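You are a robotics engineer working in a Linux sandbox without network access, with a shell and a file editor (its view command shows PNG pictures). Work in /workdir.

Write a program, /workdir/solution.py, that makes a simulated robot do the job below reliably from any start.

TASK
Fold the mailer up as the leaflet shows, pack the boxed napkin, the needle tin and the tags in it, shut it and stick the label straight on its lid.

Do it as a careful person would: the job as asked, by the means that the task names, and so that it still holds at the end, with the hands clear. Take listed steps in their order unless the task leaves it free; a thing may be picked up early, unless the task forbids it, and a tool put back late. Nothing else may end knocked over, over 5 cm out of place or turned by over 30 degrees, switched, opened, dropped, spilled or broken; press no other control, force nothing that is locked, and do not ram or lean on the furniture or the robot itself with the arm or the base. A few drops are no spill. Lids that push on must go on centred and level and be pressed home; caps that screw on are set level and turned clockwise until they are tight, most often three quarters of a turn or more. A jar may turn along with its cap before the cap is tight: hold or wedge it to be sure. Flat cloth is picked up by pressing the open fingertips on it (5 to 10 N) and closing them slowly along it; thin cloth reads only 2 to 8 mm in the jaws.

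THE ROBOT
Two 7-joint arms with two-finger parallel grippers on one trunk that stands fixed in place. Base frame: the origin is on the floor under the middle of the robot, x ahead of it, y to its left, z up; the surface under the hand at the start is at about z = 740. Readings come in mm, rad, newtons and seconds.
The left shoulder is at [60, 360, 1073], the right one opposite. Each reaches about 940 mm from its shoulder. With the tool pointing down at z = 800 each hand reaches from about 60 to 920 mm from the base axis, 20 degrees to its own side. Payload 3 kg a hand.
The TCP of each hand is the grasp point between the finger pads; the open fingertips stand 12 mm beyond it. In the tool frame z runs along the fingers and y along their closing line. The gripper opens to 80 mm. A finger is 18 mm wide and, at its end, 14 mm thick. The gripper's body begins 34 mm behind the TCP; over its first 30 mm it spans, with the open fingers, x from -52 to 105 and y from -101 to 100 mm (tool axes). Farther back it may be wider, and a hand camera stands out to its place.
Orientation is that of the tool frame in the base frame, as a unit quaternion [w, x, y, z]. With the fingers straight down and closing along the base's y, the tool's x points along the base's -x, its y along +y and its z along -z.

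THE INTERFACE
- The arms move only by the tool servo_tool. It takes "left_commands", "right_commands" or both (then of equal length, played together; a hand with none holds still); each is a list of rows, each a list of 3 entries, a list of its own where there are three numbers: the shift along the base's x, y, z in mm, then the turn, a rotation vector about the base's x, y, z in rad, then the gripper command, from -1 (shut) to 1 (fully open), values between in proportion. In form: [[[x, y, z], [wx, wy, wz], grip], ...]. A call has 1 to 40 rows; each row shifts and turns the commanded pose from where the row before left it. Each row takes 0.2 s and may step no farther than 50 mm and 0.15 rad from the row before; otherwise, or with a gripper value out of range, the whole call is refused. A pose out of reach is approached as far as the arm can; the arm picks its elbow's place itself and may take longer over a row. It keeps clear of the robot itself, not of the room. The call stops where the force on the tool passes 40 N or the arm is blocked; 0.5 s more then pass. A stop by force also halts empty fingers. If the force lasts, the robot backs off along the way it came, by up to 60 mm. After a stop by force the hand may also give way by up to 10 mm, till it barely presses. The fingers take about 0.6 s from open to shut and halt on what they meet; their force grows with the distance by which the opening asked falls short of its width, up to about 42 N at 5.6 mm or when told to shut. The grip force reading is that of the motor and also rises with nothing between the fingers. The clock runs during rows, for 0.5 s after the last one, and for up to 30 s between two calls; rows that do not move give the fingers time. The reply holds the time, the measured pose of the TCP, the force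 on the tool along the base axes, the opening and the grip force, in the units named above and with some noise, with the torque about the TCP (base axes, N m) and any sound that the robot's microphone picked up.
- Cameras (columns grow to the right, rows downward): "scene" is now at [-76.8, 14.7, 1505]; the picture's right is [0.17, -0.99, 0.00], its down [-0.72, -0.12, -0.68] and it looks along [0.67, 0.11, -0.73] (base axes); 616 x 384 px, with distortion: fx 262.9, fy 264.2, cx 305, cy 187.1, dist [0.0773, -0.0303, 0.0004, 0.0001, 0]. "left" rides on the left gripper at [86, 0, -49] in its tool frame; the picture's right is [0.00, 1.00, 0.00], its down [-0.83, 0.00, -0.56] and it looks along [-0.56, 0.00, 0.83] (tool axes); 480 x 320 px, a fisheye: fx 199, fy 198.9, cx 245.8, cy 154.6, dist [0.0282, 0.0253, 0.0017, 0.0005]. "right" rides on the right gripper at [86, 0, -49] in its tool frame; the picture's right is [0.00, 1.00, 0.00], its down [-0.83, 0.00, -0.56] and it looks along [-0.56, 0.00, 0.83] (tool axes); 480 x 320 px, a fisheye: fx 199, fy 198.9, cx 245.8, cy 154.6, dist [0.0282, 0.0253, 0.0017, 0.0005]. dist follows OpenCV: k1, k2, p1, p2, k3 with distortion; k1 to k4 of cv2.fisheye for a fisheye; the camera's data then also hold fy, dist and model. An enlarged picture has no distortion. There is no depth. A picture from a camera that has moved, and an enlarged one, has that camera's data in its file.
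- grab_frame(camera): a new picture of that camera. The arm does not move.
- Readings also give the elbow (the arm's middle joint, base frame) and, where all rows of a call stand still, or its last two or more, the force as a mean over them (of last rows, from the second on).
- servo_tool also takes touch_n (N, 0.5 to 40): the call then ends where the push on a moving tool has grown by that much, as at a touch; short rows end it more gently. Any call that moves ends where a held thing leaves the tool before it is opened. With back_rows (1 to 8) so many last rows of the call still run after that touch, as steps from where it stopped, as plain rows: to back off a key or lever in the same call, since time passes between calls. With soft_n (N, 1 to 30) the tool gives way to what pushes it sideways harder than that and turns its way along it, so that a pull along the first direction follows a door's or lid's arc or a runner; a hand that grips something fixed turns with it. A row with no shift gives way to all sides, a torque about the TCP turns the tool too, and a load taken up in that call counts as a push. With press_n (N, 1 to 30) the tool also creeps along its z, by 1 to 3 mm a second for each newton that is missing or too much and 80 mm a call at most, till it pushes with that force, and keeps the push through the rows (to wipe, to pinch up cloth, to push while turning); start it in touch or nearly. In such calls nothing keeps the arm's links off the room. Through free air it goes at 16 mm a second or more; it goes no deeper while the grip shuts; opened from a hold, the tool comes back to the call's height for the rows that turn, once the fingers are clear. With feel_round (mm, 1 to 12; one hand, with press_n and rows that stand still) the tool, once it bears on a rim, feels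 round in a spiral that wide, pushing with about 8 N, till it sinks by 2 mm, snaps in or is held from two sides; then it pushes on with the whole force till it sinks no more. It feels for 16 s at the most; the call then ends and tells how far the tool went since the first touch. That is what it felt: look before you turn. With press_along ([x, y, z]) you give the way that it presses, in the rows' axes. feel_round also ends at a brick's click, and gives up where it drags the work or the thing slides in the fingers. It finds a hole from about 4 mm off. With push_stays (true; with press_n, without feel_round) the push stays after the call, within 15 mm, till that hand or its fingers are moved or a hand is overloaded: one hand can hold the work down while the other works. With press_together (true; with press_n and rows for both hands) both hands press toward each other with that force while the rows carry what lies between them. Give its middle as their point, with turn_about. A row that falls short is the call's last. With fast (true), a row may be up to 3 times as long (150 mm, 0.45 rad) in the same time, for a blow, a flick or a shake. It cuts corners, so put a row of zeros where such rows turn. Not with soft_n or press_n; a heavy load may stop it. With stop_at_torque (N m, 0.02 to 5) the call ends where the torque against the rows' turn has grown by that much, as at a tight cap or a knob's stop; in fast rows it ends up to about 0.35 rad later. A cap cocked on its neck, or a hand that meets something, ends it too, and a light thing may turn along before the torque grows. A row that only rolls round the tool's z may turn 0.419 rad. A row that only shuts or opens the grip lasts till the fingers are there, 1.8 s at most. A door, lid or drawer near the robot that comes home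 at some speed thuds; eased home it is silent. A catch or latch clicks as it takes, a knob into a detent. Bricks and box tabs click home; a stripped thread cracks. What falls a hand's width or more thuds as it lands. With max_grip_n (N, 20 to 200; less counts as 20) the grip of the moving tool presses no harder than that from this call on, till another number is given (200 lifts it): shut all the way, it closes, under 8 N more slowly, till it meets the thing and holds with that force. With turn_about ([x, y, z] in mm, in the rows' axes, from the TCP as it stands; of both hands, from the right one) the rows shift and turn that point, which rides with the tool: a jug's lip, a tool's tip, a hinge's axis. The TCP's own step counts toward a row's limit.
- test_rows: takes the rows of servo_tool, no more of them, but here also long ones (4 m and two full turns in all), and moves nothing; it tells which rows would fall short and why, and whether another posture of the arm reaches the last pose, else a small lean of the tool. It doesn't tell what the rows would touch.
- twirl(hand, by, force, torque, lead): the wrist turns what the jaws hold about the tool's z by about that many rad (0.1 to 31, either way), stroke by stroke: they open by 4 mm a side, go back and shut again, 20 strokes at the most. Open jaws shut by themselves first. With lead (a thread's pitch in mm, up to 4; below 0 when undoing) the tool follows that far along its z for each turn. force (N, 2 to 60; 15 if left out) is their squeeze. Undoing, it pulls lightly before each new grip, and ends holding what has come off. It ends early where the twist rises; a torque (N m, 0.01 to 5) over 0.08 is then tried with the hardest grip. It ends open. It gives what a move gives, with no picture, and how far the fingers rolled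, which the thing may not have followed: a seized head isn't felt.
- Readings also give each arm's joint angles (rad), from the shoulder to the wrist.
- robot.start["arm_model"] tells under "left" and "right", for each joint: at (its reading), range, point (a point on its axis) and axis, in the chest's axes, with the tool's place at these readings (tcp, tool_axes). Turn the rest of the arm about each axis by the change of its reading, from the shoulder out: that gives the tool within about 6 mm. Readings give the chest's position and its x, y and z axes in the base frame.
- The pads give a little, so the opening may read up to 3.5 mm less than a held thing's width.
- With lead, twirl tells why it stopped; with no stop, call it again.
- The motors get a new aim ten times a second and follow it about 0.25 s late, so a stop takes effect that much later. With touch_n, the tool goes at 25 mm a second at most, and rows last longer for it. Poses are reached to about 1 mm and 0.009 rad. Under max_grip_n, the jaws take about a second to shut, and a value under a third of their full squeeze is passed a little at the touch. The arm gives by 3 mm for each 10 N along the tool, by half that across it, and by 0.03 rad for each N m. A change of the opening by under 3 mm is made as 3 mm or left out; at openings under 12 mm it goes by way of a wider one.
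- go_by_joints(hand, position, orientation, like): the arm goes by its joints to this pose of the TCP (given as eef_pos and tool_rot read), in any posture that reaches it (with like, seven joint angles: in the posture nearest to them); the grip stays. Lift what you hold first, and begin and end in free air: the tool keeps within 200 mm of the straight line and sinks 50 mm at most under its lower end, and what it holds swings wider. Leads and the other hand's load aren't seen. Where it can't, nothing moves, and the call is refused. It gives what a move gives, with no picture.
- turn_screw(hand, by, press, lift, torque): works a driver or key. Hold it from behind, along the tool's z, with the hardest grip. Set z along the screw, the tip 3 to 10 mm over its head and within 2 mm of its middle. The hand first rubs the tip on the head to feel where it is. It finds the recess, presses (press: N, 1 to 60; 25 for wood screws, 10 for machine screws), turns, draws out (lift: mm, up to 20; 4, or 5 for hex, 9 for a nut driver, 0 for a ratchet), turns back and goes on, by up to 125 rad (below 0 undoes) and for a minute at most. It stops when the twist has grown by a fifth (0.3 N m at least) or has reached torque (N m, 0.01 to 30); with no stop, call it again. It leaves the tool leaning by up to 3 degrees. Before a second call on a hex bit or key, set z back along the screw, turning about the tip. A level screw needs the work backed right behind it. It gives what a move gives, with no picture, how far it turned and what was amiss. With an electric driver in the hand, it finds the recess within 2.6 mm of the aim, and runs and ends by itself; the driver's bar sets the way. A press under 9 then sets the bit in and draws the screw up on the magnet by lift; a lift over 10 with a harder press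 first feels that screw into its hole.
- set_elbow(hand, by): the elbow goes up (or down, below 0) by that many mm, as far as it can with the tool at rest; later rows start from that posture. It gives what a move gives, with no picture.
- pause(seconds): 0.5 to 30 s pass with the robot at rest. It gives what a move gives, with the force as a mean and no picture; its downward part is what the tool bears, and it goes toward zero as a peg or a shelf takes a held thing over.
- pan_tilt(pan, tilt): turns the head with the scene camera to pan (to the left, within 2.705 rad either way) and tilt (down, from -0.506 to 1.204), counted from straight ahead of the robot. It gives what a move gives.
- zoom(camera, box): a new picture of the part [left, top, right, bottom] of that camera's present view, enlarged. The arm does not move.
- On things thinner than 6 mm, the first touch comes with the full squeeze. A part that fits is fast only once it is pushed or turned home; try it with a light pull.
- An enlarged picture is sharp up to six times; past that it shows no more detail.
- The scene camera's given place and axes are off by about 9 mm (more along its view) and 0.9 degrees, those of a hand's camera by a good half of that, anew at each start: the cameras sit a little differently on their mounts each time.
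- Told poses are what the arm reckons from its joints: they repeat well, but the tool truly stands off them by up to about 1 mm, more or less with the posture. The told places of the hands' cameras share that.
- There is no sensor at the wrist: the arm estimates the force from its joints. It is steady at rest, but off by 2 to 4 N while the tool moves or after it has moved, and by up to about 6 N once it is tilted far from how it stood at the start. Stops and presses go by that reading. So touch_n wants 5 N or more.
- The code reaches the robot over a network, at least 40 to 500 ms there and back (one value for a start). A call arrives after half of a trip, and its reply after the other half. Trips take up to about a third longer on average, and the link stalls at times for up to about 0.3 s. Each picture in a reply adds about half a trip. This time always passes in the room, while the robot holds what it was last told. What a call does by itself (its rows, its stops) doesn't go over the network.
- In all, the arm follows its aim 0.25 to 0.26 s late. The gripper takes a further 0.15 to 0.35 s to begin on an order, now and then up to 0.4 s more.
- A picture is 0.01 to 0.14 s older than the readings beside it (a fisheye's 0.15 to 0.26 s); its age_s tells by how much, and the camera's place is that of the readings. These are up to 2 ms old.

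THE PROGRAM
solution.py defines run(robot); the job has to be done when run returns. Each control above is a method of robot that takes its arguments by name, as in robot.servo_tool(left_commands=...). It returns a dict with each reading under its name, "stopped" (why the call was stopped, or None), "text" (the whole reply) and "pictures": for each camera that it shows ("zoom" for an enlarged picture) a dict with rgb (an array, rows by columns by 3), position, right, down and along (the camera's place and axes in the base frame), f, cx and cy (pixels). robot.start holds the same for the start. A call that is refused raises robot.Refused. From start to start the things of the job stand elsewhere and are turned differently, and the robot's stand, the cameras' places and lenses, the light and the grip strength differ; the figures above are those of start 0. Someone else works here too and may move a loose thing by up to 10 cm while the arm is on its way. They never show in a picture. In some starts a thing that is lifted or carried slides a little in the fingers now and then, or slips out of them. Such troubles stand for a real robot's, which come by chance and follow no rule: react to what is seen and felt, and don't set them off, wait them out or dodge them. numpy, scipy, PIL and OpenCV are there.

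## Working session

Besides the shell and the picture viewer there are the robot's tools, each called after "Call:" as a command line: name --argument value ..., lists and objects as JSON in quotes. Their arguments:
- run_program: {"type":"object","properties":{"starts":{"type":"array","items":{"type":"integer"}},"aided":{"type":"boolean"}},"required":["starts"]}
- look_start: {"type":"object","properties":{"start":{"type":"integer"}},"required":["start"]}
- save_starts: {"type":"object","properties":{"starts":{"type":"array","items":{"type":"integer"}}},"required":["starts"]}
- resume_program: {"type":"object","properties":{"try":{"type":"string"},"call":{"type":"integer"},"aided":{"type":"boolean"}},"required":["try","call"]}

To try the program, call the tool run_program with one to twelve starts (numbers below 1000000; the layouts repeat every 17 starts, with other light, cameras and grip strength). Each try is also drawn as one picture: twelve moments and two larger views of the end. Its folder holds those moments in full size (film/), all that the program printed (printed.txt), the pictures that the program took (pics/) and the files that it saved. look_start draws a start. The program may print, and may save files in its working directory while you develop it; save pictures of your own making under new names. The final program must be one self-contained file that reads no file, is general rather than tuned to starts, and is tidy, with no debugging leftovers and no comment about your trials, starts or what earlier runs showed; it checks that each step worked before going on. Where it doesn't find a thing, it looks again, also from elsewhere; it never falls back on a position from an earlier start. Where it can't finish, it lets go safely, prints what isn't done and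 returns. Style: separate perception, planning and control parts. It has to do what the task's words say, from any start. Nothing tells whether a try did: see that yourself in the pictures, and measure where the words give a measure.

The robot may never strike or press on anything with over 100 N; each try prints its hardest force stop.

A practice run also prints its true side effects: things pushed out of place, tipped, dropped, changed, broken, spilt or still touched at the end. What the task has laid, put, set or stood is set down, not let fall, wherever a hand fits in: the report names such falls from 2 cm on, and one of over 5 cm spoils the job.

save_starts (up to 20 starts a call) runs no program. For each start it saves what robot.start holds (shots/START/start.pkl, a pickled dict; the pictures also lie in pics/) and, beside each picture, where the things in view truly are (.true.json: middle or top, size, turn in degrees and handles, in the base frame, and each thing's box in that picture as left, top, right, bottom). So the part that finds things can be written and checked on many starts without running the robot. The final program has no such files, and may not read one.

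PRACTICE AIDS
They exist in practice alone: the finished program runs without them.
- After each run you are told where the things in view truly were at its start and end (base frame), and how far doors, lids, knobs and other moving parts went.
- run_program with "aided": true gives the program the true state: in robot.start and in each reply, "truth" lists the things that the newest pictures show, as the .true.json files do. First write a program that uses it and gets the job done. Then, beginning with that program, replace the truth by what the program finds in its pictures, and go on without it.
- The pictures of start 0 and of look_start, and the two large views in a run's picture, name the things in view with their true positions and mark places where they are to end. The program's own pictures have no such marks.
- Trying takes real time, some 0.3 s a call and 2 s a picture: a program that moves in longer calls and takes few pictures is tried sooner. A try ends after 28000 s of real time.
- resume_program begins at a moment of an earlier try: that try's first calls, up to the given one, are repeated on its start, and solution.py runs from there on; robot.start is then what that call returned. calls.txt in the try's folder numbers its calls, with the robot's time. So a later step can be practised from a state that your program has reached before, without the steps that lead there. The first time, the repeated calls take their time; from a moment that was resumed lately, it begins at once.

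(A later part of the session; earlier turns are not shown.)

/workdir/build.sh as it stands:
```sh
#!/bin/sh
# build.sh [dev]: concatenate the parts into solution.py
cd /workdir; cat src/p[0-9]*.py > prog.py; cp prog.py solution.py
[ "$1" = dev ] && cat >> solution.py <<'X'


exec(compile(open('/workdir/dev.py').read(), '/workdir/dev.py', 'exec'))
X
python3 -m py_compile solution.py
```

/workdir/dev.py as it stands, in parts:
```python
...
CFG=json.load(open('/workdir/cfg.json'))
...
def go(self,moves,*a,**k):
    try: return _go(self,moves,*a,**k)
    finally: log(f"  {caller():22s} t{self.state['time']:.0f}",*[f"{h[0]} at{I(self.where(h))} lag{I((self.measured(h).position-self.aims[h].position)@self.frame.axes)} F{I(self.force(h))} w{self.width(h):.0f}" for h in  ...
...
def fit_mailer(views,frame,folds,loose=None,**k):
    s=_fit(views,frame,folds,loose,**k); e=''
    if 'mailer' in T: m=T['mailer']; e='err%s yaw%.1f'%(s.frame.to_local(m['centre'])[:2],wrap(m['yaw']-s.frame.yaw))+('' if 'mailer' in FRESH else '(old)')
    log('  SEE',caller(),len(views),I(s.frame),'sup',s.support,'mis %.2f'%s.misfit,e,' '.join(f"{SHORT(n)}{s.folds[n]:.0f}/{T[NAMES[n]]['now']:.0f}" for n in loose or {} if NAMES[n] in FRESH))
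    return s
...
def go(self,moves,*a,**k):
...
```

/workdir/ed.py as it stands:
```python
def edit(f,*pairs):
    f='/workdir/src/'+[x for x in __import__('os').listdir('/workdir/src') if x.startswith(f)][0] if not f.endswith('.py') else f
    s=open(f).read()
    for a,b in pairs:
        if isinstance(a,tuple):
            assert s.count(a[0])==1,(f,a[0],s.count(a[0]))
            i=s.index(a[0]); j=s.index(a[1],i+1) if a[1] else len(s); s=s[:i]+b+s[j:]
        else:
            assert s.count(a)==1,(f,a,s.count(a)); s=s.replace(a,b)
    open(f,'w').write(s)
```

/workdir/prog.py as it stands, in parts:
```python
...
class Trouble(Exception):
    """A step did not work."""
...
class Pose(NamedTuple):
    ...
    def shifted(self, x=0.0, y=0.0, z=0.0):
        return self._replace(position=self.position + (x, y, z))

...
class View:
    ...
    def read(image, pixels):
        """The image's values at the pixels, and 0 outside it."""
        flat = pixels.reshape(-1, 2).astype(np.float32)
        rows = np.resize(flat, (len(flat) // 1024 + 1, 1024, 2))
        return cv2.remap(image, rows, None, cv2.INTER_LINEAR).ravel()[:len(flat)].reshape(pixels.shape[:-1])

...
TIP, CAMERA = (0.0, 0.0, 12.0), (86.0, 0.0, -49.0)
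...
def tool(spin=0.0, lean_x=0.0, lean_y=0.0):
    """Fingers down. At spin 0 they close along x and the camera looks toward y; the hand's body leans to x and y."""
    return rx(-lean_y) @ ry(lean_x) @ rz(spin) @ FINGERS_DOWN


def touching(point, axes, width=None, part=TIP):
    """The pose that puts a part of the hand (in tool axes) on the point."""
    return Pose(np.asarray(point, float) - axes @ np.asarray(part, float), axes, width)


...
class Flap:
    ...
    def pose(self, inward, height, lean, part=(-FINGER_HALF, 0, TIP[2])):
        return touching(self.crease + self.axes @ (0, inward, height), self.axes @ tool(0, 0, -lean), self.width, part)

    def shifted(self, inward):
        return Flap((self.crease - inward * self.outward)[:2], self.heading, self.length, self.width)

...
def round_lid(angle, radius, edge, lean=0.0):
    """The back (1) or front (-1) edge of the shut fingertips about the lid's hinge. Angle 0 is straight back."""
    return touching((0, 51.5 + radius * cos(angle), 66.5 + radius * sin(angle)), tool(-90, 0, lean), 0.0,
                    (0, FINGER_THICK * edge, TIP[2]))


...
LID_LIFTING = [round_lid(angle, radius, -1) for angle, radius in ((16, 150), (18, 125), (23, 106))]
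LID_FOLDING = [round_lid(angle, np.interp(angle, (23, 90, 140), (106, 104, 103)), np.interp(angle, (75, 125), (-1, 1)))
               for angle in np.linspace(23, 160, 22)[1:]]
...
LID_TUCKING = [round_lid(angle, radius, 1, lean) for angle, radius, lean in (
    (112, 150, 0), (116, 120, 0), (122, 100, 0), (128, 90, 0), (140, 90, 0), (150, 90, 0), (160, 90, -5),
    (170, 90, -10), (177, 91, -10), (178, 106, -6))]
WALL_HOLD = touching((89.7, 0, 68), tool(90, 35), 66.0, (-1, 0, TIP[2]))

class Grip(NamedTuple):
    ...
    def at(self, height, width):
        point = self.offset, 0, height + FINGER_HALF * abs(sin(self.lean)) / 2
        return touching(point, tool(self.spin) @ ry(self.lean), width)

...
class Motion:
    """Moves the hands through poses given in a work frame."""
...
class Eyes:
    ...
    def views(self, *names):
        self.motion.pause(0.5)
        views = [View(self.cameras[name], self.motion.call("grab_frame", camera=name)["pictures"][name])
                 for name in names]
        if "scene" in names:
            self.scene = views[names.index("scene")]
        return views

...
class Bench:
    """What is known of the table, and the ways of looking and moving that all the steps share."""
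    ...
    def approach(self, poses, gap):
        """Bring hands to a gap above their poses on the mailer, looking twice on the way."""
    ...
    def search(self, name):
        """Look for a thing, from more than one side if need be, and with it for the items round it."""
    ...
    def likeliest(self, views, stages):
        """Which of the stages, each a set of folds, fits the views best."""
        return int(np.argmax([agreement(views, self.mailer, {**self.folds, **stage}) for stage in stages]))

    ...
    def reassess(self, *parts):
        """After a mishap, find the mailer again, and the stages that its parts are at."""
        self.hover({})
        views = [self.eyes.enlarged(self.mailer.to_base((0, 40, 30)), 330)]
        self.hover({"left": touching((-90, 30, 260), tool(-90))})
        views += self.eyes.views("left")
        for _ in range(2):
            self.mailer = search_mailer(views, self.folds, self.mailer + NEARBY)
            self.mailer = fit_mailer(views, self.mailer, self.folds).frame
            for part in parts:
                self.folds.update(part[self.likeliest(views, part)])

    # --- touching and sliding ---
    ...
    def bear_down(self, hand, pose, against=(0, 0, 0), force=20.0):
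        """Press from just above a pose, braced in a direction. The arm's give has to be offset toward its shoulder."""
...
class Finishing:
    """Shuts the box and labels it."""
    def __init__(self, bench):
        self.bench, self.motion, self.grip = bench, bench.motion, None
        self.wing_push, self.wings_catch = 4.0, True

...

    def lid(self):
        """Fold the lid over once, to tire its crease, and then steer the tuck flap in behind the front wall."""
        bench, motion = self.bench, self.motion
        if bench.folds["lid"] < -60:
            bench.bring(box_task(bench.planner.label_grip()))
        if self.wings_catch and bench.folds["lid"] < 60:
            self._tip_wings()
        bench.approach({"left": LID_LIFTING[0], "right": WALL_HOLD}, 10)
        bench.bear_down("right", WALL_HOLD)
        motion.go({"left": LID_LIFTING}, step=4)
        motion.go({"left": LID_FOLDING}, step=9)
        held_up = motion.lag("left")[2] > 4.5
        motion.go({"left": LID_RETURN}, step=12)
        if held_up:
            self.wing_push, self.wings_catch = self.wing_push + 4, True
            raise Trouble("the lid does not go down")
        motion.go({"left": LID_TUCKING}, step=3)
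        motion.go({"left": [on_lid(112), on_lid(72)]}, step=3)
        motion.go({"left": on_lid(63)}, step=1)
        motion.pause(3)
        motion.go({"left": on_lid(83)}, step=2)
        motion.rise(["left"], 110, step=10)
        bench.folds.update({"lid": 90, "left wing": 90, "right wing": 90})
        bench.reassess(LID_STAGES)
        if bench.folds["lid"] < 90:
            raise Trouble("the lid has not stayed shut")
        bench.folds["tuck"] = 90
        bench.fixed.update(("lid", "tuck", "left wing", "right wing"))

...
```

Call:
resume_program --try "111_start69" --call 689 --aided true

```text
start 69: the program ran to its end; ended at 1219 s after 47 calls; force stops 0; side effects: none; picture: runs/113_start69/film.png
truly, at the start (base frame, mm): mailer middle [528.0, 368.0, 741.0], turned -149.0 degrees; boxed napkin middle [515.0, -180.0, 754.0], turned -52.0 degrees; mailer inside top [530.0, 364.0, 743.0], turned -149.0 degrees; needle tin middle [422.0, -188.0, 754.0], turned -59.0 degrees; tags middle [478.0, -266.0, 754.0], turned -50.0 degrees; label middle [592.0, -124.0, 821.0], turned -54.0 degrees; label feeder middle [629.0, -98.0, 783.0], turned -54.0 degrees; order board middle [551.0, -154.0, 743.0], turned -54.0 degrees; mailer back wall middle [571.0, 295.0, 741.0], turned to -0.0 degrees (shut 90.0, open 0.0); mailer lid middle [614.0, 225.0, 741.0], turned to -0.0 degrees (shut 90.0, open 0.0); mailer left back ear middle [663.0, 353.0, 741.0], turned to 0.0 degrees (shut 90.0, open 0.0); mailer left lid wing middle [700.0, 278.0, 741.0], turned to 0.0 degrees (shut 90.0, open 0.0); mailer left outer wall middle [631.0, 430.0, 741.0], turned to -0.0 degrees (shut 90.0, open 0.0); mailer tuck flap middle [655.0, 158.0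, 741.0], turned to -0.0 degrees (shut 90.0, open 0.0); mailer right back ear middle [479.0, 241.0, 741.0], turned to 0.0 degrees (shut 90.0, open 0.0); mailer right lid wing middle [528.0, 173.0, 741.0], turned to 0.0 degrees (shut 90.0, open 0.0)
truly, at the end (base frame, mm): mailer middle [529.0, 241.0, 741.0], turned -88.0 degrees; boxed napkin middle [528.0, 241.0, 751.0], turned 93.0 degrees; mailer inside top [533.0, 241.0, 743.0], turned -88.0 degrees; needle tin middle [530.0, 237.0, 767.0], turned 93.0 degrees; tags middle [529.0, 238.0, 783.0], turned 93.0 degrees; label middle [592.0, -124.0, 821.0], turned -54.0 degrees; mailer tuck flap middle [494.0, 239.0, 889.0], turned to 55.2 degrees (shut 90.0, open 0.0); mailer left lid wing middle [529.0, 314.0, 834.0], turned to 98.1 degrees (shut 90.0, open 0.0); mailer lid middle [551.0, 242.0, 848.0], turned to 33.4 degrees (shut 90.0, open 0.0); mailer left wall top middle [526.0, 326.0, 806.0], turned to 91.1 degrees (shut 90.0, open 0.0); mailer left inner wall middle [526.0, 322.0, 775.0], turned to 88.2 degrees (shut 90.0, open 0.0); mailer left outer wall middle [526.0, 329.0, 774.0], turned to 89.6 degrees (shut 90.0, open 0.0); mailer right lid wing middle [535.0, 165.0, 834.0], turned to 93.6 degrees (shut 90.0, open 0.0); mailer front wall middle [478.0, 239.0, 774.0], turned to 90.8 degrees (shut 90.0, open 0.0); mailer back wall middle [580.0, 243.0, 774.0], turned to 91.1 degrees (shut 90.0, open 0.0); mailer right wall top middle [533.0, 156.0, 807.0], turned to 89.0 degrees (shut 90.0, open 0.0)
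truly, parts that move: mailer back wall turns from 90 (shut) to 0 (open) degrees: -0 at the start, -0 to 91.2 on the way, 91.1 at the end; mailer lid turns from 90 (shut) to 0 (open) degrees: -0 at the start, -88 to 86.7 on the way, 33.4 at the end; mailer left back ear turns from 90 (shut) to 0 (open) degrees: 0 at the start, 0 to 89.5 on the way, 89.5 at the end; mailer left lid wing turns from 90 (shut) to 0 (open) degrees: 0 at the start, 0 to 98.2 on the way, 98.1 at the end; mailer left outer wall turns from 90 (shut) to 0 (open) degrees: -0 at the start, -0 to 89.6 on the way, 89.6 at the end; mailer tuck flap turns from 90 (shut) to 0 (open) degrees: -0 at the start, -0 to 114.1 on the way, 55.2 at the end; mailer right back ear turns from 90 (shut) to 0 (open) degrees: 0 at the start, 0 to 0 on the way, 0 at the end; mailer right lid wing turns from 90 (shut) to 0 (open) degrees: 0 at the start, 0 to 93.6 on the way, 93.6 at the end
Trying to shut the lid: the lid has not stayed shut.
FAILED lid
end r281 F90.8 B91.1 L33 T55 lo90 lt91 li88 lfe90 lbe90 lw98 ro90 rt89 ri90 rw94  M(-1,0,1)-0.7 napkin(-2,-1,11)y1.0 le tin(3,1,27)y1.0 tags(2,0,43)y1.0
```

```bash
cd /workdir; d=$(ls -d runs/*start69 | tail -1); sed -n '/begin lid/,$p' $d/log.txt | sed 's/ napkin.*//; s/  */ /g' | awk '/other/{printf "%s\n",$0;next}{printf "\n%s",$0}' | grep -v '^$' | cut -c1-200 | sed -n 7,36p
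```

```text
 SEE see:1682 2 (491,233,-89) sup 237 mis 0.03 err[-3.1 0. ] yaw-0.3 L-87/-86 T65/66 lw90/98 rw98/94
 approach:1625 t1147 l at(0,209,119) lag(0,0,1) F(-1,1,1) w0 r at(90,0,78) lag(0,0,1) F(0,1,2) w66 | L-86 T66 lw98 rw94 M(-2,-1,1)0.0
 bear_down:1787 t1148 r at(90,0,71) lag(0,0,0) F(0,1,4) w66 | L-86 T66 lw98 rw94 M(-2,-1,1)0.0 other at(0,209,119) lag(0,0,1) F(-1,1,0)
 bear_down:1789 t1150 r at(92,0,64) lag(0,1,2) F(1,1,7) w66 | L-86 T66 lw98 rw94 M(-2,-1,1)0.0 other at(0,209,119) lag(0,0,1) F(-1,1,0)
 bear_down:1792 t1152 r at(94,-1,62) lag(0,2,7) F(-2,3,16) w66 | L-86 T66 lw98 rw94 M(-2,-1,1)0.0 other at(0,209,119) lag(0,-1,1) F(-1,1,0)
 lid:2295 t1156 l at(1,163,108) lag(1,-1,0) F(-1,2,-1) w0 | L-88 T94 lw98 rw94 M(-2,-1,1)0.0 other at(94,-1,61) lag(0,2,6) F(0,2,16)
 lid:2296 t1165 l at(1,-60,103) lag(1,-1,1) F(-2,0,1) w0 | L63 T77 lw98 rw94 M(-2,-1,1)0.0 other at(94,-1,61) lag(1,2,6) F(0,2,15)
 lid:2298 t1166 l at(0,-54,120) lag(0,0,1) F(0,1,0) w0 | L53 T72 lw98 rw94 M(-2,-1,1)0.0 other at(94,-1,61) lag(1,2,6) F(0,3,15)
 lid:2298 t1167 l at(0,-37,142) lag(0,0,2) F(-2,0,1) w0 | L38 T72 lw98 rw94 M(-2,-1,1)0.0 other at(94,-1,61) lag(1,2,6) F(0,2,15)
 lid:2298 t1168 l at(0,-15,159) lag(0,0,1) F(0,-1,2) w0 | L23 T71 lw98 rw94 M(-2,-1,1)0.0 other at(94,-1,61) lag(1,2,6) F(0,2,15)
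 lid:2298 t1170 l at(0,10,169) lag(0,-1,1) F(-1,-1,1) w0 | L9 T79 lw98 rw94 M(-2,-1,1)0.0 other at(94,-1,61) lag(1,2,6) F(0,2,16)
 lid:2298 t1171 l at(1,-2,213) lag(1,-1,1) F(-1,1,0) w0 | L9 T68 lw98 rw94 M(-2,-1,1)0.0 other at(94,-1,61) lag(1,2,6) F(0,2,15)
 lid:2302 t1173 l at(0,-20,207) lag(0,-1,1) F(0,0,0) w0 | L9 T68 lw98 rw94 M(-2,-1,1)0.0 other at(94,-1,61) lag(1,2,6) F(0,2,16)
 lid:2302 t1176 l at(1,-16,176) lag(1,-1,2) F(-1,-1,0) w0 | L8 T74 lw98 rw94 M(-2,-1,1)0.0 other at(94,-1,61) lag(1,2,6) F(0,2,15)
 lid:2302 t1178 l at(1,-17,153) lag(1,-1,2) F(-2,-1,2) w0 | L9 T100 lw98 rw94 M(-2,-1,1)0.0 other at(94,-1,61) lag(1,2,6) F(0,2,15)
 lid:2302 t1180 l at(1,-19,139) lag(1,-1,2) F(-1,-1,2) w0 | L14 T114 lw98 rw94 M(-2,-1,1)0.0 other at(94,-1,61) lag(1,2,6) F(0,3,15)
 lid:2302 t1182 l at(0,-33,126) lag(0,-1,1) F(-2,-1,2) w0 | L26 T114 lw98 rw94 M(-2,-1,1)0.0 other at(94,-1,61) lag(1,2,6) F(0,2,15)
 lid:2302 t1183 l at(0,-42,113) lag(0,-1,2) F(-2,-1,3) w0 | L36 T113 lw98 rw94 M(-3,0,2)-1.0 other at(94,-1,60) lag(0,1,5) F(0,0,14)
 lid:2302 t1185 l at(0,-48,98) lag(0,-1,1) F(-1,0,0) w0 | L46 T113 lw98 rw94 M(-3,0,2)-1.0 other at(94,-1,60) lag(0,2,5) F(0,0,15)
 lid:2302 t1187 l at(0,-51,81) lag(0,0,1) F(-2,1,1) w0 | L57 T91 lw98 rw94 M(-5,19,1)1.0 other at(93,-2,55) lag(-1,0,0) F(0,1,3)
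 lid:2302 t1188 l at(0,-54,70) lag(0,-1,1) F(-1,1,1) w0 | L61 T87 lw98 rw94 M(-6,23,1)0.0 other at(93,-2,55) lag(-1,0,0) F(0,1,3)
 lid:2302 t1190 l at(-1,-69,70) lag(-1,-1,1) F(-2,2,1) w0 | L56 T68 lw98 rw94 M(-6,25,2)0.0 other at(93,-2,55) lag(-1,0,0) F(0,1,3)
 lid:2303 t1194 l at(-1,-80,26) lag(-1,0,1) F(-2,-2,3) w0 | L85 T59 lw98 rw94 M(-7,35,1)1.0 other at(93,-2,55) lag(-1,0,0) F(0,1,3)
 lid:2304 t1197 l at(0,-79,22) lag(0,1,6) F(-3,-3,11) w0 | L86 T46 lw98 rw94 M(-7,35,1)1.0 other at(93,-2,55) lag(-1,0,0) F(0,1,3)
 lid:2306 t1203 l at(-1,-80,36) lag(-1,-1,0) F(-1,1,1) w0 | L79 T55 lw98 rw94 M(-7,37,1)1.0 other at(93,-2,55) lag(-1,0,0) F(0,0,3)
 lid:2307 t1205 l at(0,-80,111) lag(0,0,0) F(-1,1,0) w0 | L33 T55 lw98 rw94 M(-7,37,1)1.0 other at(93,-2,55) lag(-1,0,0) F(0,1,2)
 hover:1602 t1207 l at(-1,-80,176) lag(-1,0,1) F(-1,0,-1) w0 r at(94,-3,188) lag(1,0,0) F(-1,2,1) w66 | L33 T55 lw98 rw94 M(-7,37,1)1.0
 hover:1608 t1208 l at(-81,-79,176) lag(-1,-1,0) F(0,1,-1) w0 r at(174,-4,188) lag(0,0,0) F(-2,2,2) w66 | L33 T55 lw98 rw94 M(-7,37,1)1.0
 swing hover:1613 r t1211 (440,-330,1032) [ 0.1 -0.5 0. 2.7 0. 1. 0.1]
 swing hover:1613 l t1213 (420,560,1032) [-0.5 -0.4 -0. 2.6 -0. 0.9 -0.5]
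```

```bash
cd /workdir && python3 - <<'E'
from ed import edit
edit('p4',(("LID_TUCKING = [","WALL_HOLD ="),""),
("def on_lid(z):",'''def lid_tucking(lid):
    """The way that bends the tuck flap in and steers it behind the front wall, from the angle that the lid rests at."""
    lid = np.clip(lid, 10, 40)
    bending = [(lid + ahead, radius, 0) for ahead, radius in ((102, 150), (106, 120), (112, 100), (118, 90))]
    steering = [(140, 90, 0), (150, 90, 0), (160, 90, -5), (170, 90, -10), (177, 91, -10), (178, 106, -6)]
    return [round_lid(angle, radius, 1, lean)
            for angle, radius, lean in bending + [way for way in steering if way[0] > lid + 122]]


def on_lid(z):'''),
("LID_TUCKING[-2]","lid_tucking(0)[-2]"))
edit('p8',('bench.bear_down("right", WALL_HOLD)','bench.bear_down("right", WALL_HOLD, (-1, 0, 0))'),
('''        motion.go({"left": LID_TUCKING}, step=3)
''','''        motion.go({"left": lid_tucking(bench.seen_folds["lid"])}, step=3)
        if motion.lag("right")[2] < 2:
            raise Trouble("the box has slipped from under the hand")
'''))
E
cat >> dev.py <<'E'
if CFG.get('slip'):
    _bd=Bench.bear_down; NB=[0]
    def bd(self,hand,pose,against=(0,0,0),**k):
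        NB[0]+=1
        return _bd(self,hand,pose,(0,0,0) if NB[0]==1 else against,**k)
    Bench.bear_down=bd
    _lag=Motion.lag
    def lag(self,h):
        v=_lag(self,h)
        return v+(0,0,5) if NB[0]==1 and h=='right' and sys._getframe(1).f_code.co_name=='lid' else v
    Motion.lag=lag
E
echo '{"from":"/workdir/runs/111_start69","mailer":[494,233.2,-88.9],"done":"tags","stop":"lid","attempts":2,"fine":["none"],"slip":1}' > cfg.json; ./build.sh dev; python3 unused.py; awk 'length>120' prog.py
```

```text
def run 2479
```

Call:
resume_program --try "111_start69" --call 689 --aided true

```text
start 69: the program ran to its end; ended at 1214 s after 39 calls; force stops 0; side effects: none; picture: runs/114_start69/film.png
truly, at the start (base frame, mm): mailer middle [528.0, 368.0, 741.0], turned -149.0 degrees; boxed napkin middle [515.0, -180.0, 754.0], turned -52.0 degrees; mailer inside top [530.0, 364.0, 743.0], turned -149.0 degrees; needle tin middle [422.0, -188.0, 754.0], turned -59.0 degrees; tags middle [478.0, -266.0, 754.0], turned -50.0 degrees; label middle [592.0, -124.0, 821.0], turned -54.0 degrees; label feeder middle [629.0, -98.0, 783.0], turned -54.0 degrees; order board middle [551.0, -154.0, 743.0], turned -54.0 degrees; mailer back wall middle [571.0, 295.0, 741.0], turned to -0.0 degrees (shut 90.0, open 0.0); mailer lid middle [614.0, 225.0, 741.0], turned to -0.0 degrees (shut 90.0, open 0.0); mailer left back ear middle [663.0, 353.0, 741.0], turned to 0.0 degrees (shut 90.0, open 0.0); mailer left lid wing middle [700.0, 278.0, 741.0], turned to 0.0 degrees (shut 90.0, open 0.0); mailer left outer wall middle [631.0, 430.0, 741.0], turned to -0.0 degrees (shut 90.0, open 0.0); mailer tuck flap middle [655.0, 158.0,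 741.0], turned to -0.0 degrees (shut 90.0, open 0.0); mailer right back ear middle [479.0, 241.0, 741.0], turned to 0.0 degrees (shut 90.0, open 0.0); mailer right lid wing middle [528.0, 173.0, 741.0], turned to 0.0 degrees (shut 90.0, open 0.0)
truly, at the end (base frame, mm): mailer middle [493.0, 238.0, 741.0], turned -89.0 degrees; label middle [592.0, -124.0, 821.0], turned -54.0 degrees; mailer left wall top middle [492.0, 324.0, 806.0], turned to 91.0 degrees (shut 90.0, open 0.0); mailer lid middle [494.0, 238.0, 806.0], turned to 90.4 degrees (shut 90.0, open 0.0); mailer left lid wing middle [494.0, 312.0, 782.0], turned to 98.1 degrees (shut 90.0, open 0.0); mailer left inner wall middle [492.0, 320.0, 775.0], turned to 88.4 degrees (shut 90.0, open 0.0); mailer left outer wall middle [492.0, 327.0, 774.0], turned to 89.6 degrees (shut 90.0, open 0.0); mailer back wall middle [544.0, 239.0, 774.0], turned to 90.4 degrees (shut 90.0, open 0.0); mailer tuck flap middle [444.0, 238.0, 776.0], turned to 89.2 degrees (shut 90.0, open 0.0); mailer front wall middle [441.0, 238.0, 774.0], turned to 89.9 degrees (shut 90.0, open 0.0); mailer right wall top middle [494.0, 153.0, 807.0], turned to 89.4 degrees (shut 90.0, open 0.0); mailer right lid wing middle [496.0, 163.0, 782.0], turned to 93.6 degrees (shut 90.0, open 0.0); mailer right inner wall middle [494.0, 157.0, 775.0], turned to 89.9 degrees (shut 90.0, open 0.0); mailer right outer wall middle [494.0, 150.0, 774.0], turned to 89.6 degrees (shut 90.0, open 0.0); mailer right front ear middle [465.0, 153.0, 773.0], turned to 89.9 degrees (shut 90.0, open 0.0); order board middle [551.0, -154.0, 743.0], turned -54.0 degrees
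truly, parts that move: mailer back wall turns from 90 (shut) to 0 (open) degrees: -0 at the start, -0 to 90.4 on the way, 90.4 at the end; mailer lid turns from 90 (shut) to 0 (open) degrees: -0 at the start, -87.8 to 90.5 on the way, 90.4 at the end; mailer left back ear turns from 90 (shut) to 0 (open) degrees: 0 at the start, 0 to 89.5 on the way, 89.5 at the end; mailer left lid wing turns from 90 (shut) to 0 (open) degrees: 0 at the start, 0 to 98.2 on the way, 98.1 at the end; mailer left outer wall turns from 90 (shut) to 0 (open) degrees: -0 at the start, -0 to 89.6 on the way, 89.6 at the end; mailer tuck flap turns from 90 (shut) to 0 (open) degrees: -0 at the start, -0 to 114.6 on the way, 89.2 at the end; mailer right back ear turns from 90 (shut) to 0 (open) degrees: 0 at the start, 0 to 0 on the way, 0 at the end; mailer right lid wing turns from 90 (shut) to 0 (open) degrees: 0 at the start, 0 to 93.6 on the way, 93.6 at the end
end r164 F89.9 B90.4 L90 T89 lo90 lt91 li88 lfe90 lbe90 lw98 ro90 rt89 ri90 rw94  M(-1,1,1)0.3 napkin(-2,2,11)y0.0 le tin(2,3,27)y0.0 tags(2,1,43)y0.0
```

```bash
cd /workdir; d=$(ls -d runs/*start69 | tail -1); sed -n '/begin lid/,$p' $d/log.txt | sed 's/ napkin.*//; s/  */ /g' | awk '/other/{printf "%s\n",$0;next}{printf "\n%s",$0}' | grep -v '^$' | grep -v "swing\|hover\|LIKE" | cut -c1-200
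```

```text
==== begin lid
 SEE see:1688 2 (492,234,-89) sup 252 mis 0.11 err[-1.9 -1.3] yaw0.2 L-88/-86 T66/66 lw96/98 rw97/94
 approach:1629 t1144 l at(0,209,142) lag(0,-1,-1) F(-1,1,-1) w0 r at(90,-1,103) lag(0,-1,0) F(0,2,2) w66 | L-86 T66 lw98 rw94 M(-2,-1,1)0.2
 SEE see:1688 2 (491,233,-89) sup 222 mis 0.03 err[-2.9 0. ] yaw-0.3 L-87/-86 T65/66 lw90/98 rw98/94
 approach:1631 t1147 l at(0,210,118) lag(0,0,0) F(-1,0,0) w0 r at(91,0,77) lag(0,0,0) F(0,1,3) w66 | L-86 T66 lw98 rw94 M(-2,-1,1)-0.0
 bear_down:1793 t1148 r at(91,0,71) lag(0,0,1) F(0,1,4) w66 | L-86 T66 lw98 rw94 M(-2,-1,1)-0.0 other at(0,210,118) lag(0,0,1) F(-1,0,1)
 bear_down:1795 t1150 r at(92,0,64) lag(0,1,2) F(1,1,7) w66 | L-86 T66 lw98 rw94 M(-2,-1,1)-0.0 other at(0,210,118) lag(0,0,1) F(-1,0,1)
 bear_down:1798 t1152 r at(93,-1,63) lag(-1,2,8) F(-1,2,19) w66 | L-86 T66 lw98 rw94 M(-2,-1,2)-0.0 other at(0,210,119) lag(0,0,1) F(-1,0,1)
 lid:2301 t1156 l at(0,163,109) lag(0,-1,1) F(-1,2,0) w0 | L-88 T94 lw98 rw94 M(-2,-1,1)-0.0 other at(93,-1,62) lag(0,2,7) F(0,2,17)
 lid:2302 t1165 l at(0,-60,103) lag(0,-1,1) F(-3,-1,1) w0 | L63 T77 lw98 rw94 M(-2,-1,1)-0.0 other at(94,-1,62) lag(0,2,7) F(1,2,17)
 lid:2304 t1169 l at(1,-2,212) lag(1,0,1) F(-1,1,-1) w0 | L10 T68 lw98 rw94 M(-2,-1,1)-0.0 other at(93,-1,62) lag(0,2,7) F(1,2,17)
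 lid:2308 t1183 l at(0,-69,70) lag(0,-1,1) F(-2,1,1) w0 | L64 T105 lw98 rw94 M(-2,0,1)-0.0 other at(93,-1,61) lag(0,2,6) F(0,2,16)
 lid:2311 t1187 l at(-1,-80,26) lag(-1,-1,1) F(-2,2,1) w0 | L87 T93 lw98 rw94 M(-4,1,1)-0.0 other at(93,-3,55) lag(-1,0,0) F(-1,1,2)
 lid:2312 t1190 l at(0,-79,19) lag(0,0,3) F(-2,0,8) w0 | L90 T89 lw98 rw94 M(-4,1,1)-0.0 other at(93,-3,55) lag(0,0,0) F(0,1,2)
 lid:2314 t1196 l at(0,-80,36) lag(0,-1,0) F(-2,1,0) w0 | L90 T89 lw98 rw94 M(-4,1,1)-0.0 other at(93,-3,55) lag(-1,0,0) F(-1,1,2)
 lid:2315 t1198 l at(0,-80,110) lag(-1,-1,0) F(-2,1,-1) w0 | L90 T89 rw94 M(-4,1,1)-0.0 other at(93,-3,55) lag(-1,0,0) F(-1,1,2)
 SEE reassess:1768 2 (492,237,-89) sup 275 mis 0.07 err[-0.8 0.6] yaw0.3 
 SEE reassess:1768 2 (492,237,-89) sup 275 mis 0.07 err[-0.8 0.6] yaw0.3 
== lid t1213.5 r163 m192 (492,237,-89) L90 T89 lw98 rw94 M(-1,1,1)0.3
end r164 F89.9 B90.4 L90 T89 lo90 lt91 li88 lfe90 lbe90 lw98 ro90 rt89 ri90 rw94 M(-1,1,1)0.3
```

```bash
cd /workdir && sed -i 's/return _bd(self,hand,pose,(0,0,0) if NB\[0\]==1 else against,\*\*k)/return _bd(self,hand,pose.shifted(2.0*(NB[0]==1)),(0,0,0) if NB[0]==1 else against,**k)/' dev.py && grep -n "_bd(self" dev.py
```

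```text
149:        return _bd(self,hand,pose.shifted(2.0*(NB[0]==1)),(0,0,0) if NB[0]==1 else against,**k)
```

Call:
resume_program --try "111_start69" --call 689 --aided true

```text
start 69: the program ran to its end; ended at 1213 s after 39 calls; force stops 0; side effects: mailer on the floor; picture: runs/115_start69/film.png
truly, at the start (base frame, mm): mailer middle [528.0, 368.0, 741.0], turned -149.0 degrees; boxed napkin middle [515.0, -180.0, 754.0], turned -52.0 degrees; mailer inside top [530.0, 364.0, 743.0], turned -149.0 degrees; needle tin middle [422.0, -188.0, 754.0], turned -59.0 degrees; tags middle [478.0, -266.0, 754.0], turned -50.0 degrees; label middle [592.0, -124.0, 821.0], turned -54.0 degrees; label feeder middle [629.0, -98.0, 783.0], turned -54.0 degrees; order board middle [551.0, -154.0, 743.0], turned -54.0 degrees; mailer back wall middle [571.0, 295.0, 741.0], turned to -0.0 degrees (shut 90.0, open 0.0); mailer lid middle [614.0, 225.0, 741.0], turned to -0.0 degrees (shut 90.0, open 0.0); mailer left back ear middle [663.0, 353.0, 741.0], turned to 0.0 degrees (shut 90.0, open 0.0); mailer left lid wing middle [700.0, 278.0, 741.0], turned to 0.0 degrees (shut 90.0, open 0.0); mailer left outer wall middle [631.0, 430.0, 741.0], turned to -0.0 degrees (shut 90.0, open 0.0); mailer tuck flap middle [655.0, 158.0, 741.0], turned to -0.0 degrees (shut 90.0, open 0.0); mailer right back ear middle [479.0, 241.0, 741.0], turned to 0.0 degrees (shut 90.0, open 0.0); mailer right lid wing middle [528.0, 173.0, 741.0], turned to 0.0 degrees (shut 90.0, open 0.0)
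truly, at the end (base frame, mm): mailer middle [272.0, 208.0, 1.0], turned -149.0 degrees; boxed napkin middle [267.0, 221.0, 11.0], turned 33.0 degrees; mailer inside top [274.0, 204.0, 3.0], turned -149.0 degrees; tags middle [307.0, 197.0, 27.0], turned 31.0 degrees; label middle [592.0, -124.0, 821.0], turned -54.0 degrees; order board middle [551.0, -154.0, 743.0], turned -54.0 degrees; label feeder middle [629.0, -98.0, 783.0], turned -54.0 degrees; mailer leaflet middle [906.0, 196.0, 873.0], turned -105.0 degrees
truly, parts that move: mailer back wall turns from 90 (shut) to 0 (open) degrees: -0 at the start, -0 to 89.4 on the way, 89.4 at the end; mailer lid turns from 90 (shut) to 0 (open) degrees: -0 at the start, -87 to -0 on the way, -87 at the end; mailer left back ear turns from 90 (shut) to 0 (open) degrees: 0 at the start, 0 to 89.4 on the way, 89.4 at the end; mailer left lid wing turns from 90 (shut) to 0 (open) degrees: 0 at the start, 0 to 98.2 on the way, 98.2 at the end; mailer left outer wall turns from 90 (shut) to 0 (open) degrees: -0 at the start, -0 to -0 on the way, -0 at the end; mailer tuck flap turns from 90 (shut) to 0 (open) degrees: -0 at the start, -0 to 69.3 on the way, 69.3 at the end; mailer right back ear turns from 90 (shut) to 0 (open) degrees: 0 at the start, 0 to 0 on the way, 0 at the end; mailer right lid wing turns from 90 (shut) to 0 (open) degrees: 0 at the start, 0 to 93.6 on the way, 93.6 at the end
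end r227 F89.3 B89.4 L-87 T69 lt91 li88 lbe89 lw98 ro90 rt90 ri90 rw94  M(160,-30,-739)-20.0 napkin(153,-42,-729)y2.0 le tin(151,4,-729)y0.0 tags(146,5,-713)y0.0
```

```bash
cd /workdir; d=$(ls -d runs/*start69 | tail -1); sed -n '/begin lid/,$p' $d/log.txt | sed 's/ napkin.*//; s/  */ /g' | awk '/other/{printf "%s\n",$0;next}{printf "\n%s",$0}' | grep -v '^$' | grep -v "swing\|hover\|LIKE\|approach" | cut -c1-200 | tail -32
```

```text
==== begin lid
 SEE see:1688 2 (492,234,-89) sup 245 mis 0.10 err[-1.8 -1.2] yaw0.3 L-88/-86 T67/66 lw94/98 rw97/94
 SEE see:1688 2 (491,233,-89) sup 235 mis 0.02 err[-3. 0.1] yaw-0.3 L-87/-86 T65/66 lw90/98 rw98/94
 bear_down:1793 t1147 r at(92,0,71) lag(0,0,1) F(0,2,4) w66 | L-86 T66 lw98 rw94 M(-2,-1,1)0.0 other at(0,210,118) lag(0,0,0) F(-1,1,0)
 bear_down:1795 t1149 r at(94,-1,62) lag(0,0,1) F(0,1,4) w66 | L-86 T66 lw98 rw94 M(-2,-1,1)0.0 other at(0,209,118) lag(0,0,0) F(-1,1,0)
 bear_down:1798 t1151 r at(96,-2,54) lag(0,0,0) F(-1,3,3) w66 | L-86 T66 lw98 rw94 M(-2,-1,1)0.0 other at(0,210,118) lag(0,0,0) F(-1,1,0)
 lid:2301 t1155 l at(1,163,108) lag(1,0,0) F(-1,2,0) w0 | L-87 T69 lw98 rw94 M(-4,-24,1)-1.0 other at(96,-2,54) lag(0,0,0) F(-1,2,3)
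 ! lid:2302 ['heard: thud, thud']
 lid:2302 t1164 l at(1,-60,103) lag(1,0,1) F(-1,1,0) w0 | M(22,-220,-739)-60.0 other at(96,-3,55) lag(0,0,0) F(-1,2,3)
 lid:2304 t1168 l at(1,-1,212) lag(1,0,1) F(-1,1,-1) w0 | M(22,-220,-739)-60.0 other at(96,-2,54) lag(0,0,0) F(-1,2,2)
 lid:2308 t1182 l at(0,-69,69) lag(0,0,0) F(-1,1,0) w0 | M(22,-220,-739)-60.0 other at(96,-2,54) lag(0,0,0) F(0,2,1)
 lid:2311 t1186 l at(0,-79,25) lag(0,0,0) F(-1,1,-1) w0 | M(22,-220,-739)-60.0 other at(96,-2,55) lag(0,0,0) F(0,2,2)
 lid:2312 t1188 l at(-1,-80,16) lag(-1,0,0) F(-1,2,-1) w0 | M(22,-220,-739)-60.0 other at(96,-2,55) lag(0,0,0) F(0,2,2)
 lid:2314 t1195 l at(-1,-80,36) lag(-1,-1,0) F(-2,0,0) w0 | M(22,-220,-739)-60.0 other at(96,-2,55) lag(0,0,0) F(0,2,2)
 lid:2315 t1197 l at(-1,-80,111) lag(-1,-1,0) F(-1,2,-1) w0 | M(22,-220,-739)-60.0 other at(96,-2,54) lag(0,0,0) F(0,2,2)
 SEE reassess:1768 2 (396,330,-119) sup 0 mis 1.00 err[166.4 -49.2] yaw-30.0 
 SEE reassess:1768 2 (396,314,-129) sup 0 mis 1.00 err[160. -29.6] yaw-20.0 
== lid t1212.5 r226 m192 (396,314,-129) M(160,-30,-739)-20.0
end r227 F89.3 B89.4 L-87 T69 lt91 li88 lbe89 lw98 ro90 rt90 ri90 rw94 M(160,-30,-739)-20.0
```

```bash
cd /workdir && for f in runs/1{0[5-9],10}_start*/log.txt; do python3 - $f <<'E'
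import sys,re
s=open(sys.argv[1]).read()
if '==== begin lid' not in s: sys.exit()
s=s.split('==== begin lid')[1].split('==== begin')[0]
L=s.split('\n'); i=[k for k,l in enumerate(L) if 'bear_down' in l]
if not i: sys.exit()
see=[re.search(r'err(\[.*?\] yaw\S*)',l)[1] for l in L[:i[0]] if 'SEE' in l and 'err' in l][-2:]
j=i[min(2,len(i)-1)]
print(sys.argv[1][5:17],see,re.search(r'r at.*? w',L[j])[0])
E
done; grep -h "bear_down" runs/110_start*/log.txt | grep -o "lag([-0-9,]*) F([-0-9,]*)" | awk -F'[(,)]' 'NR%1==0{print $4}' | sort -n | uniq -c
```

```text
106_start18/ ['[-0.4  1.8] yaw-0.0', '[-1.3  1. ] yaw0.2'] r at(93,0,65) lag(0,2,8) F(0,2,17) w
106_start20/ ['[-1.6 -1.1] yaw0.1', '[-0.9  0.4] yaw-0.3'] r at(92,-1,65) lag(-1,2,8) F(0,5,14) w
106_start21/ ['[-1.9 -2. ] yaw0.2', '[-3.7 -0.4] yaw-0.2'] r at(93,0,63) lag(0,2,7) F(-1,-2,16) w
106_start25/ ['[-2.   1.6] yaw-1.0', '[-1.1  2.5] yaw-0.8'] r at(92,-1,65) lag(0,3,9) F(1,1,13) w
106_start26/ ['[-5.   1.8] yaw-0.3', '[-3.2  2.5] yaw-0.1'] r at(92,-2,64) lag(0,2,8) F(3,-2,14) w
106_start31/ ['[-0.7 -0.1] yaw0.4', '[-1.7 -1. ] yaw0.4'] r at(93,-1,64) lag(0,2,8) F(0,0,11) w
107_start26/ ['[-3.6  0.6] yaw-0.6', '[-4.6  4.1] yaw-2.3'] r at(92,-1,63) lag(0,3,8) F(3,-5,16) w
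108_start26/ ['[-3.9  3.1] yaw-1.5', '[-2.4  2.9] yaw-0.9'] r at(91,-1,65) lag(0,3,9) F(2,-2,17) w
109_start39/ ['[ 1.1 -1.4] yaw0.3', '[ 1.5 -1.1] yaw-0.1'] r at(92,0,66) lag(-1,1,8) F(-2,-1,17) w
109_start40/ ['[-0.5 -2.3] yaw-0.6', '[-2.  -0.7] yaw-0.8'] r at(93,-1,64) lag(0,1,8) F(0,0,16) w
109_start42/ ['[1.5 0.6] yaw0.1', '[1.2 0. ] yaw0.0'] r at(93,-1,65) lag(1,2,8) F(-1,2,16) w
109_start43/ ['[-1.2  2.6] yaw-1.6', '[0.6 1.4] yaw-0.2'] r at(92,-1,65) lag(1,2,9) F(1,0,16) w
109_start44/ ['[-0.7  1. ] yaw-0.4', '[-1.5  1.1] yaw-0.6'] r at(92,0,65) lag(-1,2,8) F(0,-1,16) w
109_start46/ ['[-0.8  2.2] yaw0.5', '[-1.2  1.2] yaw0.5'] r at(92,-1,64) lag(-1,1,8) F(-2,3,17) w
109_start48/ ['[-1.2  1.9] yaw-0.1', '[-1.6  0.7] yaw0.0'] r at(92,-2,64) lag(0,2,8) F(-1,2,12) w
109_start49/ ['[-1.  -0.1] yaw0.1', '[-2.9  2.9] yaw-1.0'] r at(92,0,64) lag(-1,2,8) F(1,0,15) w
109_start50/ ['[ 1.6 -1.3] yaw-0.1', '[ 0.4 -0.7] yaw0.4'] r at(92,0,65) lag(-1,2,8) F(-2,0,18) w
110_start51/ ['[-2.5  0.5] yaw0.3', '[-3.5  2.4] yaw-1.1'] r at(93,-2,62) lag(1,2,7) F(-2,0,13) w
110_start52/ ['[-1.3 -1.9] yaw0.4', '[-2.3 -0.9] yaw-0.1'] r at(92,-1,64) lag(-1,2,8) F(-3,3,15) w
110_start53/ ['[1.2 1.3] yaw0.3', '[-0.6  4.7] yaw-1.3'] r at(93,0,65) lag(0,2,8) F(-4,-1,17) w
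110_start54/ ['[-1.2 -0.5] yaw0.1', '[-2.3  1.1] yaw-0.7'] r at(91,-1,65) lag(-1,2,8) F(-4,0,19) w
110_start55/ ['[ 1.4 -0.5] yaw-0.5', '[ 0.2 -0.5] yaw-1.0'] r at(91,0,67) lag(-1,1,8) F(-3,1,17) w
110_start58/ ['[-1.1  4.3] yaw-2.9', '[0.5 0.5] yaw0.1'] r at(92,0,66) lag(-1,2,8) F(-1,-1,19) w
110_start59/ ['[ 0.3 -0.9] yaw-0.6', '[ 0.4 -0.6] yaw-0.6'] r at(93,-1,65) lag(1,2,8) F(1,-2,16) w
110_start60/ ['[1.5 0.4] yaw-0.2', '[0.7 0.9] yaw-0.6'] r at(92,-1,66) lag(0,2,10) F(-1,0,15) w
110_start62/ ['[ 1.3 -0.8] yaw-0.1', '[0.2 1.1] yaw-0.7'] r at(91,0,66) lag(-1,2,9) F(4,0,20) w
110_start63/ ['[1.1 0.4] yaw0.1', '[-0.1  0.5] yaw0.4'] r at(92,-1,65) lag(-1,1,8) F(0,-2,16) w
110_start64/ ['[0.3 1.5] yaw-0.1', '[-1.3  0.9] yaw0.3'] r at(93,-1,64) lag(0,1,8) F(0,0,17) w
110_start67/ ['[-2.3  0.9] yaw-0.6', '[-3.6  3.2] yaw-1.2'] r at(93,-1,64) lag(-1,2,8) F(0,-1,19) w
      4 -1
     60 0
      8 1
      2 2
      2 3
      2 4
      5 5
     58 6
      4 7
     23 8
     28 9
     14 10
      5 11
```

```bash
cd /workdir && grep -h "SEE reassess" runs/{09,10,11}*_start*/log.txt | awk '{for(i=1;i<=NF;i++) if($i=="sup"){s=$(i+1);m=$(i+3)}; if(NR%2==0 && (s<150||m>0.2)) print}' | cut -c1-110; grep -h "SEE reassess" runs/{09,10,11}*_start*/log.txt | wc -l
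```

```text
  SEE reassess:1642 2 (492,229,-71) sup 237 mis 0.25 err[3.1 1.5] yaw0.8 
  SEE reassess:1642 2 (510,207,-63) sup 210 mis 0.33 err[1.9 1.3] yaw0.8 
  SEE reassess:1659 2 (492,221,-70) sup 199 mis 0.40 err[2.8 1.7] yaw0.8 
  SEE reassess:1694 2 (484,236,-68) sup 234 mis 0.30 err[0.7 2.4] yaw0.4 
  SEE reassess:1694 2 (558,207,-31) sup 164 mis 0.57 err[1.5 1.4] yaw-0.4 
  SEE reassess:1694 2 (558,207,-31) sup 162 mis 0.57 err[1.5 1.3] yaw-0.3 
  SEE reassess:1694 2 (558,207,-31) sup 164 mis 0.57 err[1.5 1.3] yaw-0.3 
  SEE reassess:1694 2 (462,233,-93) sup 29 mis 0.93 err[-73.8  46.1] yaw-86.8 
  SEE reassess:1694 2 (392,273,-103) sup 28 mis 0.93 err[-66.6  17.8] yaw-80.4 
  SEE reassess:1694 2 (292,295,-106) sup 40 mis 0.91 err[-103.4   53.5] yaw-86.8 
  SEE reassess:1715 2 (586,202,-71) sup 194 mis 0.31 err[-1.2  1.6] yaw-0.1 
  SEE reassess:1743 2 (483,239,-69) sup 223 mis 0.26 err[ 1.3 -1. ] yaw-0.2 
  SEE reassess:1743 2 (491,233,-70) sup 219 mis 0.35 err[ 0.7 -0.8] yaw0.4 
  SEE reassess:1743 2 (485,238,-68) sup 209 mis 0.30 err[ 1.1 -1.7] yaw-0.0 
  SEE reassess:1762 2 (528,238,-88) sup 243 mis 0.22 err[-0.6  0.8] yaw-0.2 
  SEE reassess:1762 2 (529,238,-88) sup 254 mis 0.25 err[-0.9  0.4] yaw0.2 
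  SEE reassess:1762 2 (529,240,-87) sup 241 mis 0.23 err[-1.5 -0. ] yaw-0.7 
  SEE reassess:1768 2 (396,314,-129) sup 0 mis 1.00 err[160.  -29.6] yaw-20.0 
134
```

```bash
cd /workdir && python3 - <<'E'
from ed import edit
edit('p4',("WALL_HOLD = touching((89.7, 0, 68), tool(90, 35), 66.0, (-1, 0, TIP[2]))","WALL_HOLD = touching((89.2, 0, 68), tool(90, 35), 66.0)"))
edit('p7',("""            self.mailer = fit_mailer(views, self.mailer, self.folds).frame
            for part in parts:
                self.folds.update(part[self.likeliest(views, part)])
""","""            seen = fit_mailer(views, self.mailer, self.folds)
            self.mailer = seen.frame
            for part in parts:
                self.folds.update(part[self.likeliest(views, part)])
        if seen.support < 80 or seen.misfit > 0.7:
            self.mailer, self.folds[:] = before
            raise Trouble("the mailer cannot be made out")
""".replace("            self.mailer, self.folds[:] = before\n","            self.mailer = before\n")),
("""        views += self.eyes.views("left")
        for _ in range(2):
""","""        views += self.eyes.views("left")
        before = self.mailer
        for _ in range(2):
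"""))
edit('p8',("self.wing_push, self.wings_catch = 4.0, True","self.wing_push, self.wings_catch, self.hold = 4.0, True, WALL_HOLD"),
("    def lid(self):",'''    def _steadied(self, *ways, step):
        """Move the left hand along each way in turn, as long as the right one bears on the wall."""
        for way in ways:
            if self.motion.lag("right")[2] < 2.5:
                self.hold = self.hold.shifted(x=-2)
                raise Trouble("the right hand is not holding the box")
            self.motion.go({"left": way}, step=step)

    def lid(self):'''),
(('        bench.approach({"left": LID_LIFTING[0], "right": WALL_HOLD}, 10)','        held_up ='),
'''        bench.approach({"left": LID_LIFTING[0], "right": self.hold}, 10)
        bench.bear_down("right", self.hold, (-1, 0, 0))
        self._steadied(LID_LIFTING, step=4)
        self._steadied(LID_FOLDING[:4], LID_FOLDING[4:9], LID_FOLDING[9:], step=9)
'''),
(('        motion.go({"left": lid_tucking(','        motion.go({"left": on_lid(63)}'),
'''        self._steadied(lid_tucking(bench.seen_folds["lid"]), [on_lid(112), on_lid(72)], step=3)
'''))
E
python3 - <<'E'
s=open('/workdir/dev.py').read()
i=s.index("if CFG.get('slip'):")
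s=s[:i]+'''if CFG.get('slip'):
    _bd=Bench.bear_down; NB=[0]
    def bd(self,hand,pose,against=(0,0,0),**k):
        NB[0]+=1
        return _bd(self,hand,pose.shifted(9.0*(NB[0]==1)),against,**k)
    Bench.bear_down=bd
    _st=Finishing._steadied
    def st(self,*ways,step):
        if NB[0]==2 and len(ways)==2:   # skip the tucking: press the lid down with the flap outside
            self.hold=WALL_HOLD
            return _st(self,[round_lid(a,106,1) for a in (105,120,135,150,165)]+[round_lid(170,125,1)],ways[1],step=6)
        return _st(self,*ways,step=step)
    Finishing._steadied=st
'''
open('/workdir/dev.py','w').write(s)
E
echo '{"from":"/workdir/runs/111_start69","mailer":[494,233.2,-88.9],"done":"tags","stop":"lid","attempts":4,"fine":["none"],"slip":1}' > cfg.json; ./build.sh dev; python3 unused.py; awk 'length>120' prog.py; grep -n "def lid(self)" -A30 src/p8_rest.py
```

```text
def run 2489
154:    def lid(self):
155-        """Fold the lid over once, to tire its crease, and then steer the tuck flap in behind the front wall."""
156-        bench, motion = self.bench, self.motion
157-        if bench.folds["lid"] < -60:
158-            bench.bring(box_task(bench.planner.label_grip()))
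159-        if self.wings_catch and bench.folds["lid"] < 60:
160-            self._tip_wings()
161-        bench.approach({"left": LID_LIFTING[0], "right": self.hold}, 10)
162-        bench.bear_down("right", self.hold, (-1, 0, 0))
163-        self._steadied(LID_LIFTING, step=4)
164-        self._steadied(LID_FOLDING[:4], LID_FOLDING[4:9], LID_FOLDING[9:], step=9)
165-        held_up = motion.lag("left")[2] > 4.5
166-        motion.go({"left": LID_RETURN}, step=12)
167-        if held_up:
168-            self.wing_push, self.wings_catch = self.wing_push + 4, True
169-            raise Trouble("the lid does not go down")
170-        self._steadied(lid_tucking(bench.seen_folds["lid"]), [on_lid(112), on_lid(72)], step=3)
171-        motion.go({"left": on_lid(63)}, step=1)
172-        motion.pause(3)
173-        motion.go({"left": on_lid(83)}, step=2)
174-        motion.rise(["left"], 110, step=10)
175-        bench.folds.update({"lid": 90, "left wing": 90, "right wing": 90})
176-        bench.reassess(LID_STAGES)
177-        if bench.folds["lid"] < 90:
178-            raise Trouble("the lid has not stayed shut")
179-        bench.folds["tuck"] = 90
180-        bench.fixed.update(("lid", "tuck", "left wing", "right wing"))
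181-
182-    def _swing(self, poses):
183-        """Take the right hand to the first pose, in a posture from which it can reach them all."""
184-        posture, _ = self.bench.planner.posture("right", [self.motion.frame.place(pose) for pose in poses])
```

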